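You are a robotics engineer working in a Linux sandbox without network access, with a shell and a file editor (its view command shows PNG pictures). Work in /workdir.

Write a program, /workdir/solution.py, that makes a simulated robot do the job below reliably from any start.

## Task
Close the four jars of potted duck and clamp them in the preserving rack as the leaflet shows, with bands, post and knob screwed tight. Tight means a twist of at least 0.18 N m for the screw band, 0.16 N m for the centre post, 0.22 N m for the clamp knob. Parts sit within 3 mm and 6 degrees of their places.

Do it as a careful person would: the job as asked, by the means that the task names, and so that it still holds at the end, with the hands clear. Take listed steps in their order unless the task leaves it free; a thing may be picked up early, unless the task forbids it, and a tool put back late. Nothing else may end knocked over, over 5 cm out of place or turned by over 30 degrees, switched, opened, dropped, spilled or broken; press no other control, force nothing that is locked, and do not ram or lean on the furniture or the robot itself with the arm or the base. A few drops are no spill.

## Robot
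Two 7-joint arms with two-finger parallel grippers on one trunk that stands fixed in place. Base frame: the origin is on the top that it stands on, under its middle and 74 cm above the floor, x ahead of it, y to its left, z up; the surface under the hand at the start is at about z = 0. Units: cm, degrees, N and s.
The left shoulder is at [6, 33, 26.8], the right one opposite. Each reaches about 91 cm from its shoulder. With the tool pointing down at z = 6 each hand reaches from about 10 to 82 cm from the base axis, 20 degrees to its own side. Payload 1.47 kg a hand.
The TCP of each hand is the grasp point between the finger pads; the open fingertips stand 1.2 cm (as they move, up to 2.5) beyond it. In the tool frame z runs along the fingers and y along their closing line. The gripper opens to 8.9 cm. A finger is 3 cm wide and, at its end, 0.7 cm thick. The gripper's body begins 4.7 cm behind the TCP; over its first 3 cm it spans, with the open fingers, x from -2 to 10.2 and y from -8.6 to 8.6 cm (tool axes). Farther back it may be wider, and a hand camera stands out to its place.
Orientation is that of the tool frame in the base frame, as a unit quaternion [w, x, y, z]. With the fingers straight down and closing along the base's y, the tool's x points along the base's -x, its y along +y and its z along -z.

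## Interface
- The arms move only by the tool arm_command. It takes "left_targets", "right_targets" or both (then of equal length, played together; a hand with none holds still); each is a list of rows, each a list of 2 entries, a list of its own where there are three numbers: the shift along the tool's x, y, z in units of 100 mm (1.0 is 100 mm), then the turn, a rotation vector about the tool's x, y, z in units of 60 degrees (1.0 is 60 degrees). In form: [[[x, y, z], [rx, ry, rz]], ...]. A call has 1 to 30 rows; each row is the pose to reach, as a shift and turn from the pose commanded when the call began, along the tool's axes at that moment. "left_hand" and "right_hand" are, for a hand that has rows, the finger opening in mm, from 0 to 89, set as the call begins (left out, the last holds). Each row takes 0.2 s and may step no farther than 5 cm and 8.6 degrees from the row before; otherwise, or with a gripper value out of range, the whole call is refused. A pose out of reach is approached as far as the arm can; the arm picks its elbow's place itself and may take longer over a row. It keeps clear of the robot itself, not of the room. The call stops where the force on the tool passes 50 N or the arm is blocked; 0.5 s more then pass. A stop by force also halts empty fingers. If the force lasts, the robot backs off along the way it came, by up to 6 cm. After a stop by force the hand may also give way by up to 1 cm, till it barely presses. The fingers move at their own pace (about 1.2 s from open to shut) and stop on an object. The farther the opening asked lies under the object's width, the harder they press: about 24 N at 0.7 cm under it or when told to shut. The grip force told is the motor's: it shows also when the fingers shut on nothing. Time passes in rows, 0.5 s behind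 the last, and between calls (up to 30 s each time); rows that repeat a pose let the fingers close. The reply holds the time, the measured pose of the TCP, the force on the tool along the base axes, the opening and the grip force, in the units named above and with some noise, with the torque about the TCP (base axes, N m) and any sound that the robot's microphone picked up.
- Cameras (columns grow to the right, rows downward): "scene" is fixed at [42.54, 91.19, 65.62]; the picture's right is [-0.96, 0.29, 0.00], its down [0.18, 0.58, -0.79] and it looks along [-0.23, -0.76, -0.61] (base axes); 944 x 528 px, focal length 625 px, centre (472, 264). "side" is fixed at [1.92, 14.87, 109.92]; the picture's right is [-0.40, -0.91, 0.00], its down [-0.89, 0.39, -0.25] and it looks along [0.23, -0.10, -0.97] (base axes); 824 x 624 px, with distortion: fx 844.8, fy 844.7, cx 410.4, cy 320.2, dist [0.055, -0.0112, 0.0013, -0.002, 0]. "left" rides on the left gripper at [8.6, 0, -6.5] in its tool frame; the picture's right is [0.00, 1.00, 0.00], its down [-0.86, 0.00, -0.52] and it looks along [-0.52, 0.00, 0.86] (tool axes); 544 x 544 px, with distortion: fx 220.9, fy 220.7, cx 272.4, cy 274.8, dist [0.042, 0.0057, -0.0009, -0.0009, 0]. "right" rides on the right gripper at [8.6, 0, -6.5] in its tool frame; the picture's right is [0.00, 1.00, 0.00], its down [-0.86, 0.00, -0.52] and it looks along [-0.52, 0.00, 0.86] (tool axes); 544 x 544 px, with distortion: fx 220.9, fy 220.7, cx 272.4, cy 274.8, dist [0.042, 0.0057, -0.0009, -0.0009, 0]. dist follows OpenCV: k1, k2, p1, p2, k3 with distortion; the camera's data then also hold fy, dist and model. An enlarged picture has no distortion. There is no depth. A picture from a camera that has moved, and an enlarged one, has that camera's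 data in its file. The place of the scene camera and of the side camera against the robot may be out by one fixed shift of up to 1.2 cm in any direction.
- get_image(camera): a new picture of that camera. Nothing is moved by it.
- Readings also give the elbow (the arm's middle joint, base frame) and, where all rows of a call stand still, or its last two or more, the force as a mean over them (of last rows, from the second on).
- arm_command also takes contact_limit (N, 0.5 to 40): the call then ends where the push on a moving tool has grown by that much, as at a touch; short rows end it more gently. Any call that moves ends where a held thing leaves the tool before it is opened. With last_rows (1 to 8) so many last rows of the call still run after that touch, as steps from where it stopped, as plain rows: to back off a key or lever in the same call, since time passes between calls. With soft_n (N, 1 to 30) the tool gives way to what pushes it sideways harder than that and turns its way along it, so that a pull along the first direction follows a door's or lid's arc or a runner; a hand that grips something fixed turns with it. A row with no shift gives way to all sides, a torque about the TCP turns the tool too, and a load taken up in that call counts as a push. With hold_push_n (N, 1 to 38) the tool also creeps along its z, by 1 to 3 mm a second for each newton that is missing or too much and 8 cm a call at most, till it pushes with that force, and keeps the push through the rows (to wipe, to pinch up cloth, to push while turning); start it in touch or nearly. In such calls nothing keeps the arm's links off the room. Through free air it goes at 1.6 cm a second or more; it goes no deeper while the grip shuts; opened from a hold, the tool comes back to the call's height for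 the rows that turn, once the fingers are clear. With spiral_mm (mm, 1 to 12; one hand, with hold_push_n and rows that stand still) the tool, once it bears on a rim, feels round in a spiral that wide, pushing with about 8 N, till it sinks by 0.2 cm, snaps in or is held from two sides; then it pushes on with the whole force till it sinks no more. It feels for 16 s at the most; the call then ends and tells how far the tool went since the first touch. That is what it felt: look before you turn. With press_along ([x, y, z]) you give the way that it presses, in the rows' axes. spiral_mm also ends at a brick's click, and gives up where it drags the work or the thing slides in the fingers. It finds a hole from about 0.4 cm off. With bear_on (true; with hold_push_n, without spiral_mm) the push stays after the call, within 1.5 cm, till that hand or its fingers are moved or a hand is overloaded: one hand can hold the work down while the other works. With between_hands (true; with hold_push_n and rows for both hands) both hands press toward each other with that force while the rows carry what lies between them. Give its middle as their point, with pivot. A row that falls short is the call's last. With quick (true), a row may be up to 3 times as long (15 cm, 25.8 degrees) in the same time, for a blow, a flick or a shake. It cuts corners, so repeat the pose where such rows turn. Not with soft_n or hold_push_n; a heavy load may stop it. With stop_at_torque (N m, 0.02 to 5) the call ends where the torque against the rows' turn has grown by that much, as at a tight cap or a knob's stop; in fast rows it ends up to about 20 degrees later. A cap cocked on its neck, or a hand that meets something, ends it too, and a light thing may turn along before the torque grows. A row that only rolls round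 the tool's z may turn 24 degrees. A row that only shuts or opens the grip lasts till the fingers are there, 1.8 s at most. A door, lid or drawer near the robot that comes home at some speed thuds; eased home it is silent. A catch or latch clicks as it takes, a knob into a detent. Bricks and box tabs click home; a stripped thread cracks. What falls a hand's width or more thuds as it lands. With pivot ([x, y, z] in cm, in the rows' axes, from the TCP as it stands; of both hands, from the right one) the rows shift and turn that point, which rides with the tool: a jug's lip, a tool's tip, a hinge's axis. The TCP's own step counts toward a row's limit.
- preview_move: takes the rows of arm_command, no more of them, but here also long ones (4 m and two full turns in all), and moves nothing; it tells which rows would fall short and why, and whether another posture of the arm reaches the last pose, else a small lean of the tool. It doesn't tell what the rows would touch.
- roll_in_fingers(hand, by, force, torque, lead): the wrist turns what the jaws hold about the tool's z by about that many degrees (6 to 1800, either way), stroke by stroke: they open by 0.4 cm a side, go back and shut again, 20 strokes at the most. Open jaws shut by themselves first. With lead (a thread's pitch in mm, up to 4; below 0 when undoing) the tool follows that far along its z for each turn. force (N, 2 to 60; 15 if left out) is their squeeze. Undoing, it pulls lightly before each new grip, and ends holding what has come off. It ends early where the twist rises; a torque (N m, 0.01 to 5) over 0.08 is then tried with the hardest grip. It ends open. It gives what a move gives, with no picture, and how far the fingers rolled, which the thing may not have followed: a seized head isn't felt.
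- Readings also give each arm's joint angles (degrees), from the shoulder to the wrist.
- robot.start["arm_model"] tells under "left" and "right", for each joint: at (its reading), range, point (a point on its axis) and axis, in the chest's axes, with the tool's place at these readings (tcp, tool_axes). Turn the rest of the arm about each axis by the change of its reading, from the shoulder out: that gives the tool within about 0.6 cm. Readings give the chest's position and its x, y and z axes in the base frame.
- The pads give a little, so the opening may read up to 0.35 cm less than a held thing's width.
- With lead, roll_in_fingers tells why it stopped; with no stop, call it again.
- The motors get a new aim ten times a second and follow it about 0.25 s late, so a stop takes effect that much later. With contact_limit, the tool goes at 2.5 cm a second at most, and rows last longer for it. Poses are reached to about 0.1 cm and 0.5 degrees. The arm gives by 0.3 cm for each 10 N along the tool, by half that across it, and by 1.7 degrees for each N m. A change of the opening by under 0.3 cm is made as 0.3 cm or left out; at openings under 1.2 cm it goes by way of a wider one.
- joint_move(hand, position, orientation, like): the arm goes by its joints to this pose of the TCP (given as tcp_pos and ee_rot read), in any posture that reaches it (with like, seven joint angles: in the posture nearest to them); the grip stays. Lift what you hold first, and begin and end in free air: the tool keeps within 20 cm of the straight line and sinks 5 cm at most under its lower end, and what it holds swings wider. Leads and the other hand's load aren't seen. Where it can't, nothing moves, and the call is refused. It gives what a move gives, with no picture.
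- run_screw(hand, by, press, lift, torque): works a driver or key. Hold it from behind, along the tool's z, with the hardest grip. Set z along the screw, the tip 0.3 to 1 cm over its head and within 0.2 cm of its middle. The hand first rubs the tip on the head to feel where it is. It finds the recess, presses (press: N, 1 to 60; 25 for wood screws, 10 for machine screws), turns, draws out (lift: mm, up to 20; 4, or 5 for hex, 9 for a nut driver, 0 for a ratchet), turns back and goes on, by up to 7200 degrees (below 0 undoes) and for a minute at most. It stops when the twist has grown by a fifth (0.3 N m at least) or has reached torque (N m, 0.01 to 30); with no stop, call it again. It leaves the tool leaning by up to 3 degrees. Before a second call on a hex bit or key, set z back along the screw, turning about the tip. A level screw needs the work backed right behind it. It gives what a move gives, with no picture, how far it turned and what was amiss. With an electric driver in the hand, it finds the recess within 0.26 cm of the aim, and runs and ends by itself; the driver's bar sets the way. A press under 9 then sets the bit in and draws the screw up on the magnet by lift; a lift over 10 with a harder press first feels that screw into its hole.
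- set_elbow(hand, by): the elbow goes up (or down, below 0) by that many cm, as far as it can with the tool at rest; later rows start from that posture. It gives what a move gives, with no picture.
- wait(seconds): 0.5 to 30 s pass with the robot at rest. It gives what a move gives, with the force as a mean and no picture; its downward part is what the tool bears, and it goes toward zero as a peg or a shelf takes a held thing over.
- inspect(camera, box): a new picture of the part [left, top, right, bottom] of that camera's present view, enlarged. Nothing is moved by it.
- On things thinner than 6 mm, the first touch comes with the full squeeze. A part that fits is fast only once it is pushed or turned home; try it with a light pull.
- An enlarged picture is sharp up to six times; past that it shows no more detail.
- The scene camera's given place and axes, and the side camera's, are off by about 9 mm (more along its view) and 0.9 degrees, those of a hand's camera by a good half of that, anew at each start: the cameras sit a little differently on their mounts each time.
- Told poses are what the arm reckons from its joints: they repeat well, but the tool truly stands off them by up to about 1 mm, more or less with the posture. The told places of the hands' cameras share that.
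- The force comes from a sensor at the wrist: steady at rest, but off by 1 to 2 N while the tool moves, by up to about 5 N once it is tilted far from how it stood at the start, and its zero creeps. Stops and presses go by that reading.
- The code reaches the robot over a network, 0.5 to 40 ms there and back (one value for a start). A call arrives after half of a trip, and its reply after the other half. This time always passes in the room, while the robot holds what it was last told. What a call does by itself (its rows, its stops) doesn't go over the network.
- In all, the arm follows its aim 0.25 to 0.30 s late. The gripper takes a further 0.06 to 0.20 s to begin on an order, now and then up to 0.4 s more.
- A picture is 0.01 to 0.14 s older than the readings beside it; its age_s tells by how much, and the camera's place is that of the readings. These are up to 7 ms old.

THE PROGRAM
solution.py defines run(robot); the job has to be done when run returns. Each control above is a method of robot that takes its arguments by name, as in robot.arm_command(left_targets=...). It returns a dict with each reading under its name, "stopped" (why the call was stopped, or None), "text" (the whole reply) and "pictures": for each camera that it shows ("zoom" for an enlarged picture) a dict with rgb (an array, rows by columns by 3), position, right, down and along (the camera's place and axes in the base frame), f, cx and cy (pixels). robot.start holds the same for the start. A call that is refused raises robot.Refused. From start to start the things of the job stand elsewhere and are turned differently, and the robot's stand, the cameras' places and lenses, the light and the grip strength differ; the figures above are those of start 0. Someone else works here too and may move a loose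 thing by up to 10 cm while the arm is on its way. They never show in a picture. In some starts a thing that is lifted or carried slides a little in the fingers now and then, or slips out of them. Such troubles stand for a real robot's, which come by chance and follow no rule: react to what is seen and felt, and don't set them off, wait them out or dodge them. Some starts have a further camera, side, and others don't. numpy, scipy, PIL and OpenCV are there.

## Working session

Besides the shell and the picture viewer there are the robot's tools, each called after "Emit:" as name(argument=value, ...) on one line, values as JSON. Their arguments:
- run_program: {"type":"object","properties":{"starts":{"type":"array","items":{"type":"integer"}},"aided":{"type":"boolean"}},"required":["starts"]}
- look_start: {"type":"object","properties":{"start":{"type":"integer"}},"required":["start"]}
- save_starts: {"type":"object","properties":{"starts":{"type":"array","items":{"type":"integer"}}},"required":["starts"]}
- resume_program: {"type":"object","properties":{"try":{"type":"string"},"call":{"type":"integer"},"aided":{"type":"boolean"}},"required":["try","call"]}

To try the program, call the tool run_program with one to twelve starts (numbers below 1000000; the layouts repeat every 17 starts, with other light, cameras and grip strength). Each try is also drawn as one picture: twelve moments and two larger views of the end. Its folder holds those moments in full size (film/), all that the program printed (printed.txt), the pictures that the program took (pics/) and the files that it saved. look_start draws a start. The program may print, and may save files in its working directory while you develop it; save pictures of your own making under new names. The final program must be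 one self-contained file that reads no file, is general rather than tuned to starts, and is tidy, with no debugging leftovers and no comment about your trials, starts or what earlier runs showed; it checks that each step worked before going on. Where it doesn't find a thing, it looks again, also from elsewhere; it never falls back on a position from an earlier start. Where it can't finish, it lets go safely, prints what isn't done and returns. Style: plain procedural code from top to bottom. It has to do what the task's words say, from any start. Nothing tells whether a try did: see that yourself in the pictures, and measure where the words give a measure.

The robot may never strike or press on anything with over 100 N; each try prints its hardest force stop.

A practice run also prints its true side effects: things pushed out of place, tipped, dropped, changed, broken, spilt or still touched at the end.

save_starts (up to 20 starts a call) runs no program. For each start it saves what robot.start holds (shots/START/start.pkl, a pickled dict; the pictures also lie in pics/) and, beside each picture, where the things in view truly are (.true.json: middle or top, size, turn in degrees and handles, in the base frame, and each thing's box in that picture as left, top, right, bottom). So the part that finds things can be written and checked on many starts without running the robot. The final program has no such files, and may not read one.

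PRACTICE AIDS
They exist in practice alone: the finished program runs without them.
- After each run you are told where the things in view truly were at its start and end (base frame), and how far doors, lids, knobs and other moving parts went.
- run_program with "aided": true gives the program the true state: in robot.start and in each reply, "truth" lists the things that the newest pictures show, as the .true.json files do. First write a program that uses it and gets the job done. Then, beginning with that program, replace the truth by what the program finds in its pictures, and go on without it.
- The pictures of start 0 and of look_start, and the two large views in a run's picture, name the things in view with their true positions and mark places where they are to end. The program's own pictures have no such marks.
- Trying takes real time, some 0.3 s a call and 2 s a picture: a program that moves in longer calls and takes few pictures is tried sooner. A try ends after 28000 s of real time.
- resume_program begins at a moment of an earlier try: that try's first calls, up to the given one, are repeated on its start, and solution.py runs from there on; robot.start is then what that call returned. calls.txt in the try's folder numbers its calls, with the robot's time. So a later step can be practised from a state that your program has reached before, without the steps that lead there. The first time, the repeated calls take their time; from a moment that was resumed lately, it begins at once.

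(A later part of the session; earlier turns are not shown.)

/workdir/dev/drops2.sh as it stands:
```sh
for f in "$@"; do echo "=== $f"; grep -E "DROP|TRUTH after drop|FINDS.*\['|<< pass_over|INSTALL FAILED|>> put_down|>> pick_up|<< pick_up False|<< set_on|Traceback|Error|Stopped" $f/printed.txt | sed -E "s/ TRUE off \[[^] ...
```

```bash
cd /workdir; for s in 1 4 2 5 7 14; do f=runs/030_start$s/printed.txt; echo "$s: drops $(grep -c DROP $f) pickfail $(grep -c '<< pick_up False' $f) putdown $(grep -c '>> put_down' $f) pass $(grep -c '>> pass_over' $f) setfail $(grep -c '<< set_on False' $f) refused $(grep -c REFUSED $f) failed $(grep -c 'INSTALL FAILED' $f)"; done; sh dev/drops2.sh runs/030_start2 | tail -32 | cut -c1-140;  sh dev/drops2.sh runs/030_start7 | grep -v FINDS | grep -A3 "DROP jar" | cut -c1-200 | head -24
```

```text
1: drops 5 pickfail 5 putdown 1 pass 1 setfail 1 refused 2 failed 0
4: drops 3 pickfail 5 putdown 3 pass 0 setfail 3 refused 16 failed 0
2: drops 5 pickfail 21 putdown 0 pass 0 setfail 0 refused 0 failed 1
5: drops 3 pickfail 5 putdown 0 pass 0 setfail 0 refused 2 failed 0
7: drops 4 pickfail 20 putdown 1 pass 0 setfail 2 refused 0 failed 1
14: drops 7 pickfail 8 putdown 0 pass 0 setfail 0 refused 0 failed 0
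[ 868] << pick_up False
[ 868] >> pick_up right jar [42.27 21.47 2.55] lean 89.3 pitch 45
[ 925] << set_on True
[ 925] >> pick_up left jar [17.34 32.74 2.6 ] lean 89.9 pitch 45
[ 949] << pick_up False
[ 949] >> pick_up left jar [17.41 32.75 2.52] lean 89.7 pitch 20
[ 970] << pick_up False
[ 970] >> pick_up left jar [17.37 32.73 2.58] lean 89.9 pitch 45
[ 995] << pick_up False
[ 995] >> pick_up left jar [17.39 32.75 2.56] lean 90.1 pitch 45
[1016] << pick_up False
[1016] >> pick_up left jar [17.41 32.76 2.53] lean 89.6 pitch 20
[1037] << pick_up False
[1037] >> pick_up left jar [17.36 32.7 2.58] lean 90.0 pitch 45
[1058] << pick_up False
[1058] >> pick_up left jar [17.38 32.73 2.53] lean 89.7 pitch 45
[1079] << pick_up False
[1079] >> pick_up left jar [17.39 32.73 2.57] lean 90.0 pitch 150
[1098] << pick_up False
[1098] >> pick_up left jar [17.41 32.74 2.56] lean 90.0 pitch 45
[1114] << pick_up False
[1114] >> pick_up left jar [17.37 32.73 2.56] lean 90.0 pitch 135
[1129] << pick_up False
[1129] >> pick_up left jar [17.39 32.71 2.58] lean 90.0 pitch 72
[1149] << pick_up False
[1149] >> pick_up left jar [17.43 32.73 2.6 ] lean 90.1 pitch 90
[1172] << pick_up False
[1172] >> pick_up left jar [17.4 32.77 2.57] lean 89.8 pitch 150
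[1185] << pick_up False
[1185] >> pick_up left jar [17.4 32.73 2.57] lean 89.8 pitch 135
[1201] << pick_up False
[1201] INSTALL FAILED jar the jar could not be put in its place
[ 552] DROP jar from [29.88 61.98 8.42]
[ 554] TRUTH after drop [(jar, [31.1, 78.1, 2.6], 102.0, 90), (jar, [28.4, 49.3, 4.5], 16.0, 0), (jar, [38.2, 50.9, 4.5], -69.0, 0), (jar, [28.8, 40.6, 4.5], 57.0, 0)]
[ 554] << pick_up False
[ 644] >> pick_up left jar [28.56 49.26 0.89] lean 0.2 pitch 0
--
[ 827] DROP jar from [37.34 48.85 7.48]
[ 829] TRUTH after drop [(jar, [-886.8, 188.4, -6073.1], 74.0, 76), (jar, [44.4, 28.1, 4.3], -131.0, 0), (jar, [42.5, 53.2, 3.5], -57.0, 90), (jar, [28.8, 40.6, 4.5], 57.
[ 829] << pick_up False
[ 830] >> pick_up left jar [28.9 40.61 0.99] lean 0.2 pitch 10
--
[ 949] DROP jar from [39.54 51.32 10.28]
[ 952] TRUTH after drop [(jar, [-886.8, 188.4, -6073.1], 74.0, 76), (jar, [44.4, 28.1, 4.3], -131.0, 0), (jar, [57.4, 60.1, 2.6], -70.0, 90), (jar, [35.8, 27.8, 4.3], 30.
[ 952] << pick_up False
[1140] >> pick_up left jar [60.74 61.47 2.78] lean 90.1 pitch 20
```

```bash
cd /workdir && ls && wc -l dev/main.py && cat build.sh && grep -n "t= *9[2-9][0-9]\|pick_up\|REFUSED\|short" runs/030_start2/printed.txt | tail -60
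```

```text
build.sh
dev
montage.py
pics
runs
shots
solution.py
start0
v
1437 dev/main.py
#!/bin/sh
cd /workdir && cat dev/main.py dev/trace.py > solution.py && python3 -c "import ast;ast.parse(open('solution.py').read())" && echo built
629:[ 868] << pick_up False
630:[ 868] TRUTH pick_up [('rack', [34.3, 7.8, 1.0], -87.0, 0), ('jar', [29.8, 11.7, 4.3], 87.0, 0), ('lid', [13.5, -15.7, 0.7], -152.0, 0), ('jar', [44.4, 18.7, 2.6], 38.0, 90), ('lid', [26.2, -18.8, 1.6], -90.0, 0), ('jar', [38.4, 12.3, 4.3], 75.0, 0), ('lid', [31.4, -33.7, 1.6], 26.0, 0), ('jar', [16.7, 36.3, 2.6], -169.0, 90), ('lid', [17.3, -23.6, 0.7], 2.0, 0), ('cross', [43.8, -16.0, 1.8], -90.0, 0), ('band', [32.0, -8.7, 2.0], -71.0, 0), ('band', [33.2, -18.8, 2.0], 90.0, 0), ('band', [42.3, -28.8, 2.0], 37.0, 0), ('band', [40.9, -37.4, 2.0], -71.0, 0), ('post', [34.3, 7.8, 6.6], 35.0, 0), ('knob', [49.8, -34.5, 2.0], -101.0, 0)]
631:[ 868] >> pick_up right jar [42.27 21.47  2.55] lean 89.3 pitch 45
648:[ 901] << pick_up True
669:[ 925] >> pick_up left jar [17.34 32.74  2.6 ] lean 89.9 pitch 45
680:[ 948] arm_c l {'contact_limit': 5} [16.77, 40.02, 5.26] q [-43, -6, -20, 164, 17, 67, 32] gap 6.8 F [-1.4, 0.4, -0.4] Tz 0.11   left hand out of reach, approached as far as the arm can: row 13 (row 13: the arm would meet the robot's body; short by 0.5 cm and 0.0 degrees)
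682:[ 949] << pick_up False
683:[ 949] TRUTH pick_up [('rack', [34.3, 7.8, 1.0], -87.0, 0), ('jar', [29.8, 11.7, 4.3], 87.0, 0), ('lid', [13.5, -15.7, 0.7], -152.0, 0), ('jar', [30.3, 3.3, 4.3], -171.0, 0), ('lid', [26.2, -18.8, 1.6], -90.0, 0), ('jar', [38.4, 12.3, 4.3], 75.0, 0), ('lid', [31.4, -33.7, 1.6], 26.0, 0), ('jar', [16.7, 36.3, 2.6], -169.0, 90), ('lid', [17.3, -23.6, 0.7], 2.0, 0), ('cross', [43.8, -16.0, 1.8], -90.0, 0), ('band', [32.0, -8.7, 2.0], -71.0, 0), ('band', [33.2, -18.8, 2.0], 90.0, 0), ('band', [42.3, -28.8, 2.0], 37.0, 0), ('band', [40.9, -37.4, 2.0], -71.0, 0), ('post', [34.3, 7.8, 6.6], 35.0, 0), ('knob', [49.8, -34.5, 2.0], -101.0, 0)]
684:[ 949] >> pick_up left jar [17.41 32.75  2.52] lean 89.7 pitch 20
694:[ 969] arm_c l {'contact_limit': 5} [15.78, 41.13, 4.12] q [-4, 60, -66, 144, 49, 111, 147] gap 6.8 F [-1.1, 0.4, -0.8] Tz 0.09   left hand out of reach, approached as far as the arm can: row 10 (row 10: the arm would meet the robot's body; short by 0.4 cm and 0.0 degrees)
696:[ 970] << pick_up False
697:[ 970] TRUTH pick_up [('rack', [34.3, 7.8, 1.0], -87.0, 0), ('jar', [29.8, 11.7, 4.3], 87.0, 0), ('lid', [13.5, -15.7, 0.7], -152.0, 0), ('jar', [30.3, 3.3, 4.3], -171.0, 0), ('lid', [26.2, -18.8, 1.6], -90.0, 0), ('jar', [38.4, 12.3, 4.3], 75.0, 0), ('lid', [31.4, -33.7, 1.6], 26.0, 0), ('jar', [16.7, 36.3, 2.6], -169.0, 90), ('lid', [17.3, -23.6, 0.7], 2.0, 0), ('cross', [43.8, -16.0, 1.8], -90.0, 0), ('band', [32.0, -8.7, 2.0], -71.0, 0), ('band', [33.2, -18.8, 2.0], 90.0, 0), ('band', [42.3, -28.8, 2.0], 37.0, 0), ('band', [40.9, -37.4, 2.0], -71.0, 0), ('post', [34.3, 7.8, 6.6], 35.0, 0), ('knob', [49.8, -34.5, 2.0], -101.0, 0)]
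698:[ 970] >> pick_up left jar [17.37 32.73  2.58] lean 89.9 pitch 45
708:[ 993] arm_c l {'contact_limit': 5} [16.69, 39.98, 5.39] q [-40, -6, -24, 164, 16, 67, -148] gap 6.8 F [-1.3, 0.6, -0.7] Tz 0.11   left hand out of reach, approached as far as the arm can: row 13 (row 13: the arm would meet the robot's body; short by 0.6 cm and 0.0 degrees)
710:[ 995] << pick_up False
711:[ 995] TRUTH pick_up [('rack', [34.3, 7.8, 1.0], -87.0, 0), ('jar', [29.8, 11.7, 4.3], 87.0, 0), ('lid', [13.5, -15.7, 0.7], -152.0, 0), ('jar', [30.3, 3.3, 4.3], -171.0, 0), ('lid', [26.2, -18.8, 1.6], -90.0, 0), ('jar', [38.4, 12.3, 4.3], 75.0, 0), ('lid', [31.4, -33.7, 1.6], 26.0, 0), ('jar', [16.7, 36.3, 2.6], -169.0, 90), ('lid', [17.3, -23.6, 0.7], 2.0, 0), ('cross', [43.8, -16.0, 1.8], -90.0, 0), ('band', [32.0, -8.7, 2.0], -71.0, 0), ('band', [33.2, -18.8, 2.0], 90.0, 0), ('band', [42.3, -28.8, 2.0], 37.0, 0), ('band', [40.9, -37.4, 2.0], -71.0, 0), ('post', [34.3, 7.8, 6.6], 35.0, 0), ('knob', [49.8, -34.5, 2.0], -101.0, 0)]
712:[ 995] >> pick_up left jar [17.39 32.75  2.56] lean 90.1 pitch 45
721:[1015] arm_c l {'contact_limit': 5} [16.73, 40.06, 5.36] q [-40, -7, -24, 164, 16, 67, 33] gap 6.8 F [-1.3, 0.6, -0.6] Tz 0.1   left hand out of reach, approached as far as the arm can: row 13 (row 13: the arm would meet the robot's body; short by 0.5 cm and 0.0 degrees)
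723:[1016] << pick_up False
724:[1016] TRUTH pick_up [('rack', [34.3, 7.8, 1.0], -87.0, 0), ('jar', [29.8, 11.7, 4.3], 87.0, 0), ('lid', [13.5, -15.7, 0.7], -152.0, 0), ('jar', [30.3, 3.3, 4.3], -171.0, 0), ('lid', [26.2, -18.8, 1.6], -90.0, 0), ('jar', [38.4, 12.3, 4.3], 75.0, 0), ('lid', [31.4, -33.7, 1.6], 26.0, 0), ('jar', [16.7, 36.3, 2.6], -169.0, 90), ('lid', [17.3, -23.6, 0.7], 2.0, 0), ('cross', [43.8, -16.0, 1.8], -90.0, 0), ('band', [32.0, -8.7, 2.0], -71.0, 0), ('band', [33.2, -18.8, 2.0], 90.0, 0), ('band', [42.3, -28.8, 2.0], 37.0, 0), ('band', [40.9, -37.4, 2.0], -71.0, 0), ('post', [34.3, 7.8, 6.6], 35.0, 0), ('knob', [49.8, -34.5, 2.0], -101.0, 0)]
725:[1016] >> pick_up left jar [17.41 32.76  2.53] lean 89.6 pitch 20
735:[1036] arm_c l {'contact_limit': 5} [15.14, 41.6, 4.28] q [-12, 54, -63, 145, 47, 107, 135] gap 6.8 F [-1.5, 0.4, -0.6] Tz 0.15   left hand out of reach, approached as far as the arm can: row 8 (row 8: the arm would meet the robot's body; short by 0.6 cm and 0.0 degrees)
737:[1037] << pick_up False
738:[1037] TRUTH pick_up [('rack', [34.3, 7.8, 1.0], -87.0, 0), ('jar', [29.8, 11.7, 4.3], 87.0, 0), ('lid', [13.5, -15.7, 0.7], -152.0, 0), ('jar', [30.3, 3.3, 4.3], -171.0, 0), ('lid', [26.2, -18.8, 1.6], -90.0, 0), ('jar', [38.4, 12.3, 4.3], 75.0, 0), ('lid', [31.4, -33.7, 1.6], 26.0, 0), ('jar', [16.7, 36.3, 2.6], -169.0, 90), ('lid', [17.3, -23.6, 0.7], 2.0, 0), ('cross', [43.8, -16.0, 1.8], -90.0, 0), ('band', [32.0, -8.7, 2.0], -71.0, 0), ('band', [33.2, -18.8, 2.0], 90.0, 0), ('band', [42.3, -28.8, 2.0], 37.0, 0), ('band', [40.9, -37.4, 2.0], -71.0, 0), ('post', [34.3, 7.8, 6.6], 35.0, 0), ('knob', [49.8, -34.5, 2.0], -101.0, 0)]
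739:[1037] >> pick_up left jar [17.36 32.7   2.58] lean 90.0 pitch 45
749:[1057] arm_c l {'contact_limit': 5} [16.77, 40.01, 5.28] q [-43, -6, -21, 164, 17, 66, 32] gap 6.8 F [-1.3, 0.5, -0.6] Tz 0.11   left hand out of reach, approached as far as the arm can: row 13 (row 13: the arm would meet the robot's body; short by 0.6 cm and 0.0 degrees)
751:[1058] << pick_up False
752:[1058] TRUTH pick_up [('rack', [34.3, 7.8, 1.0], -87.0, 0), ('jar', [29.8, 11.7, 4.3], 87.0, 0), ('lid', [13.5, -15.7, 0.7], -152.0, 0), ('jar', [30.3, 3.3, 4.3], -171.0, 0), ('lid', [26.2, -18.8, 1.6], -90.0, 0), ('jar', [38.4, 12.3, 4.3], 75.0, 0), ('lid', [31.4, -33.7, 1.6], 26.0, 0), ('jar', [16.7, 36.3, 2.6], -169.0, 90), ('lid', [17.3, -23.6, 0.7], 2.0, 0), ('cross', [43.8, -16.0, 1.8], -90.0, 0), ('band', [32.0, -8.7, 2.0], -71.0, 0), ('band', [33.2, -18.8, 2.0], 90.0, 0), ('band', [42.3, -28.8, 2.0], 37.0, 0), ('band', [40.9, -37.4, 2.0], -71.0, 0), ('post', [34.3, 7.8, 6.6], 35.0, 0), ('knob', [49.8, -34.5, 2.0], -101.0, 0)]
753:[1058] >> pick_up left jar [17.38 32.73  2.53] lean 89.7 pitch 45
762:[1078] arm_c l {'contact_limit': 5} [16.7, 40.06, 5.36] q [-46, -6, -17, 164, 17, 67, -148] gap 6.8 F [-1.5, 0.7, -0.7] Tz 0.12   left hand out of reach, approached as far as the arm can: row 12 (row 12: the arm would meet the robot's body; short by 0.3 cm and 0.0 degrees)
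764:[1079] << pick_up False
765:[1079] TRUTH pick_up [('rack', [34.3, 7.8, 1.0], -87.0, 0), ('jar', [29.8, 11.7, 4.3], 87.0, 0), ('lid', [13.5, -15.7, 0.7], -152.0, 0), ('jar', [30.3, 3.3, 4.3], -171.0, 0), ('lid', [26.2, -18.8, 1.6], -90.0, 0), ('jar', [38.4, 12.3, 4.3], 75.0, 0), ('lid', [31.4, -33.7, 1.6], 26.0, 0), ('jar', [16.7, 36.3, 2.6], -169.0, 90), ('lid', [17.3, -23.6, 0.7], 2.0, 0), ('cross', [43.8, -16.0, 1.8], -90.0, 0), ('band', [32.0, -8.7, 2.0], -71.0, 0), ('band', [33.2, -18.8, 2.0], 90.0, 0), ('band', [42.3, -28.8, 2.0], 37.0, 0), ('band', [40.9, -37.4, 2.0], -71.0, 0), ('post', [34.3, 7.8, 6.6], 35.0, 0), ('knob', [49.8, -34.5, 2.0], -101.0, 0)]
766:[1079] >> pick_up left jar [17.39 32.73  2.57] lean 90.0 pitch 150
772:[1098] arm_c l {'contact_limit': 6} [18.62, 31.41, 10.38] q [42, -3, 6, 157, -20, 85, 153] gap 6.8 F [-0.4, 0.3, 0.0] Tz -0.07   left hand out of reach, approached as far as the arm can: row 13 (row 13: the arm would meet the robot's body; short by 0.7 cm and 0.0 degrees)
773:[1098] << pick_up False
774:[1098] TRUTH pick_up [('rack', [34.3, 7.8, 1.0], -87.0, 0), ('jar', [29.8, 11.7, 4.3], 87.0, 0), ('lid', [13.5, -15.7, 0.7], -152.0, 0), ('jar', [30.3, 3.3, 4.3], -171.0, 0), ('lid', [26.2, -18.8, 1.6], -90.0, 0), ('jar', [38.4, 12.3, 4.3], 75.0, 0), ('lid', [31.4, -33.7, 1.6], 26.0, 0), ('jar', [16.7, 36.3, 2.6], -169.0, 90), ('lid', [17.3, -23.6, 0.7], 2.0, 0), ('cross', [43.8, -16.0, 1.8], -90.0, 0), ('band', [32.0, -8.7, 2.0], -71.0, 0), ('band', [33.2, -18.8, 2.0], 90.0, 0), ('band', [42.3, -28.8, 2.0], 37.0, 0), ('band', [40.9, -37.4, 2.0], -71.0, 0), ('post', [34.3, 7.8, 6.6], 35.0, 0), ('knob', [49.8, -34.5, 2.0], -101.0, 0)]
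775:[1098] >> pick_up left jar [17.41 32.74  2.56] lean 90.0 pitch 45
781:[1114] arm_c l {'contact_limit': 6} [14.26, 41.82, 10.45] q [17, 81, -102, 160, 51, 127, -56] gap 6.8 F [-1.3, 0.4, -0.4] Tz 0.07   left hand out of reach, approached as far as the arm can: row 13 (row 13: the arm would meet the robot's body; short by 1.0 cm and 0.0 degrees)
782:[1114] << pick_up False
783:[1114] TRUTH pick_up [('rack', [34.3, 7.8, 1.0], -87.0, 0), ('jar', [29.8, 11.7, 4.3], 87.0, 0), ('lid', [13.5, -15.7, 0.7], -152.0, 0), ('jar', [30.3, 3.3, 4.3], -171.0, 0), ('lid', [26.2, -18.8, 1.6], -90.0, 0), ('jar', [38.4, 12.3, 4.3], 75.0, 0), ('lid', [31.4, -33.7, 1.6], 26.0, 0), ('jar', [16.7, 36.3, 2.6], -169.0, 90), ('lid', [17.3, -23.6, 0.7], 2.0, 0), ('cross', [43.8, -16.0, 1.8], -90.0, 0), ('band', [32.0, -8.7, 2.0], -71.0, 0), ('band', [33.2, -18.8, 2.0], 90.0, 0), ('band', [42.3, -28.8, 2.0], 37.0, 0), ('band', [40.9, -37.4, 2.0], -71.0, 0), ('post', [34.3, 7.8, 6.6], 35.0, 0), ('knob', [49.8, -34.5, 2.0], -101.0, 0)]
784:[1114] >> pick_up left jar [17.37 32.73  2.56] lean 90.0 pitch 135
790:[1129] arm_c l {'contact_limit': 6} [18.69, 32.46, 10.4] q [34, -20, 4, 164, -18, 79, -37] gap 6.8 F [-0.8, 0.5, 0.0] Tz -0.08   left hand out of reach, approached as far as the arm can: row 13 (row 13: the arm would meet the robot's body; short by 1.1 cm and 0.0 degrees)
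791:[1129] << pick_up False
792:[1129] TRUTH pick_up [('rack', [34.3, 7.8, 1.0], -87.0, 0), ('jar', [29.8, 11.7, 4.3], 87.0, 0), ('lid', [13.5, -15.7, 0.7], -152.0, 0), ('jar', [30.3, 3.3, 4.3], -171.0, 0), ('lid', [26.2, -18.8, 1.6], -90.0, 0), ('jar', [38.4, 12.3, 4.3], 75.0, 0), ('lid', [31.4, -33.7, 1.6], 26.0, 0), ('jar', [16.7, 36.3, 2.6], -169.0, 90), ('lid', [17.3, -23.6, 0.7], 2.0, 0), ('cross', [43.8, -16.0, 1.8], -90.0, 0), ('band', [32.0, -8.7, 2.0], -71.0, 0), ('band', [33.2, -18.8, 2.0], 90.0, 0), ('band', [42.3, -28.8, 2.0], 37.0, 0), ('band', [40.9, -37.4, 2.0], -71.0, 0), ('post', [34.3, 7.8, 6.6], 35.0, 0), ('knob', [49.8, -34.5, 2.0], -101.0, 0)]
793:[1129] >> pick_up left jar [17.39 32.71  2.58] lean 90.0 pitch 72
802:[1148] arm_c l {'contact_limit': 5} [17.83, 38.23, 5.14] q [-26, -15, -8, 167, 4, 62, -111] gap 6.8 F [-1.1, 0.5, -0.2] Tz 0.06   left hand out of reach, approached as far as the arm can: row 16 (row 16: the arm would meet the robot's body; short by 0.4 cm and 0.0 degrees)
804:[1149] << pick_up False
805:[1149] TRUTH pick_up [('rack', [34.3, 7.8, 1.0], -87.0, 0), ('jar', [29.8, 11.7, 4.3], 87.0, 0), ('lid', [13.5, -15.7, 0.7], -152.0, 0), ('jar', [30.3, 3.3, 4.3], -171.0, 0), ('lid', [26.2, -18.8, 1.6], -90.0, 0), ('jar', [38.4, 12.3, 4.3], 75.0, 0), ('lid', [31.4, -33.7, 1.6], 26.0, 0), ('jar', [16.7, 36.3, 2.6], -169.0, 90), ('lid', [17.3, -23.6, 0.7], 2.0, 0), ('cross', [43.8, -16.0, 1.8], -90.0, 0), ('band', [32.0, -8.7, 2.0], -71.0, 0), ('band', [33.2, -18.8, 2.0], 90.0, 0), ('band', [42.3, -28.8, 2.0], 37.0, 0), ('band', [40.9, -37.4, 2.0], -71.0, 0), ('post', [34.3, 7.8, 6.6], 35.0, 0), ('knob', [49.8, -34.5, 2.0], -101.0, 0)]
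806:[1149] >> pick_up left jar [17.43 32.73  2.6 ] lean 90.1 pitch 90
815:[1170] arm_c l {'contact_limit': 5} [18.26, 37.44, 5.51] q [-19, -22, 4, 170, -2, 61, 86] gap 6.8 F [-1.0, 0.6, -0.2] Tz 0.02   left hand out of reach, approached as far as the arm can: row 15 (row 15: the arm would meet the robot's body; short by 0.4 cm and 0.0 degrees)
817:[1172] << pick_up False
818:[1172] TRUTH pick_up [('rack', [34.3, 7.8, 1.0], -87.0, 0), ('jar', [29.8, 11.7, 4.3], 87.0, 0), ('lid', [13.5, -15.7, 0.7], -152.0, 0), ('jar', [30.3, 3.3, 4.3], -171.0, 0), ('lid', [26.2, -18.8, 1.6], -90.0, 0), ('jar', [38.4, 12.3, 4.3], 75.0, 0), ('lid', [31.4, -33.7, 1.6], 26.0, 0), ('jar', [16.7, 36.3, 2.6], -169.0, 90), ('lid', [17.3, -23.6, 0.7], 2.0, 0), ('cross', [43.8, -16.0, 1.8], -90.0, 0), ('band', [32.0, -8.7, 2.0], -71.0, 0), ('band', [33.2, -18.8, 2.0], 90.0, 0), ('band', [42.3, -28.8, 2.0], 37.0, 0), ('band', [40.9, -37.4, 2.0], -71.0, 0), ('post', [34.3, 7.8, 6.6], 35.0, 0), ('knob', [49.8, -34.5, 2.0], -101.0, 0)]
819:[1172] >> pick_up left jar [17.4  32.77  2.57] lean 89.8 pitch 150
824:[1185] arm_c l {'contact_limit': 6} [18.57, 31.47, 10.41] q [42, -3, 5, 157, -20, 85, 153] gap 6.8 F [-0.7, 0.5, 0.0] Tz -0.09   left hand out of reach, approached as far as the arm can: row 13 (row 13: the arm would meet the robot's body; short by 0.7 cm and 0.0 degrees)
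825:[1185] << pick_up False
826:[1185] TRUTH pick_up [('rack', [34.3, 7.8, 1.0], -87.0, 0), ('jar', [29.8, 11.7, 4.3], 87.0, 0), ('lid', [13.5, -15.7, 0.7], -152.0, 0), ('jar', [30.3, 3.3, 4.3], -171.0, 0), ('lid', [26.2, -18.8, 1.6], -90.0, 0), ('jar', [38.4, 12.3, 4.3], 75.0, 0), ('lid', [31.4, -33.7, 1.6], 26.0, 0), ('jar', [16.7, 36.3, 2.6], -169.0, 90), ('lid', [17.3, -23.6, 0.7], 2.0, 0), ('cross', [43.8, -16.0, 1.8], -90.0, 0), ('band', [32.0, -8.7, 2.0], -71.0, 0), ('band', [33.2, -18.8, 2.0], 90.0, 0), ('band', [42.3, -28.8, 2.0], 37.0, 0), ('band', [40.9, -37.4, 2.0], -71.0, 0), ('post', [34.3, 7.8, 6.6], 35.0, 0), ('knob', [49.8, -34.5, 2.0], -101.0, 0)]
827:[1185] >> pick_up left jar [17.4  32.73  2.57] lean 89.8 pitch 135
832:[1201] arm_c l {'contact_limit': 6} [18.72, 32.4, 10.38] q [31, -20, 8, 165, -17, 79, -38] gap 6.8 F [-0.7, 0.6, 0.3] Tz -0.07   left hand out of reach, approached as far as the arm can: row 13 (row 13: the arm would meet the robot's body; short by 1.1 cm and 0.0 degrees)
833:[1201] << pick_up False
834:[1201] TRUTH pick_up [('rack', [34.3, 7.8, 1.0], -87.0, 0), ('jar', [29.8, 11.7, 4.3], 87.0, 0), ('lid', [13.5, -15.7, 0.7], -152.0, 0), ('jar', [30.3, 3.3, 4.3], -171.0, 0), ('lid', [26.2, -18.8, 1.6], -90.0, 0), ('jar', [38.4, 12.3, 4.3], 75.0, 0), ('lid', [31.4, -33.7, 1.6], 26.0, 0), ('jar', [16.7, 36.3, 2.6], -169.0, 90), ('lid', [17.3, -23.6, 0.7], 2.0, 0), ('cross', [43.8, -16.0, 1.8], -90.0, 0), ('band', [32.0, -8.7, 2.0], -71.0, 0), ('band', [33.2, -18.8, 2.0], 90.0, 0), ('band', [42.3, -28.8, 2.0], 37.0, 0), ('band', [40.9, -37.4, 2.0], -71.0, 0), ('post', [34.3, 7.8, 6.6], 35.0, 0), ('knob', [49.8, -34.5, 2.0], -101.0, 0)]
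```

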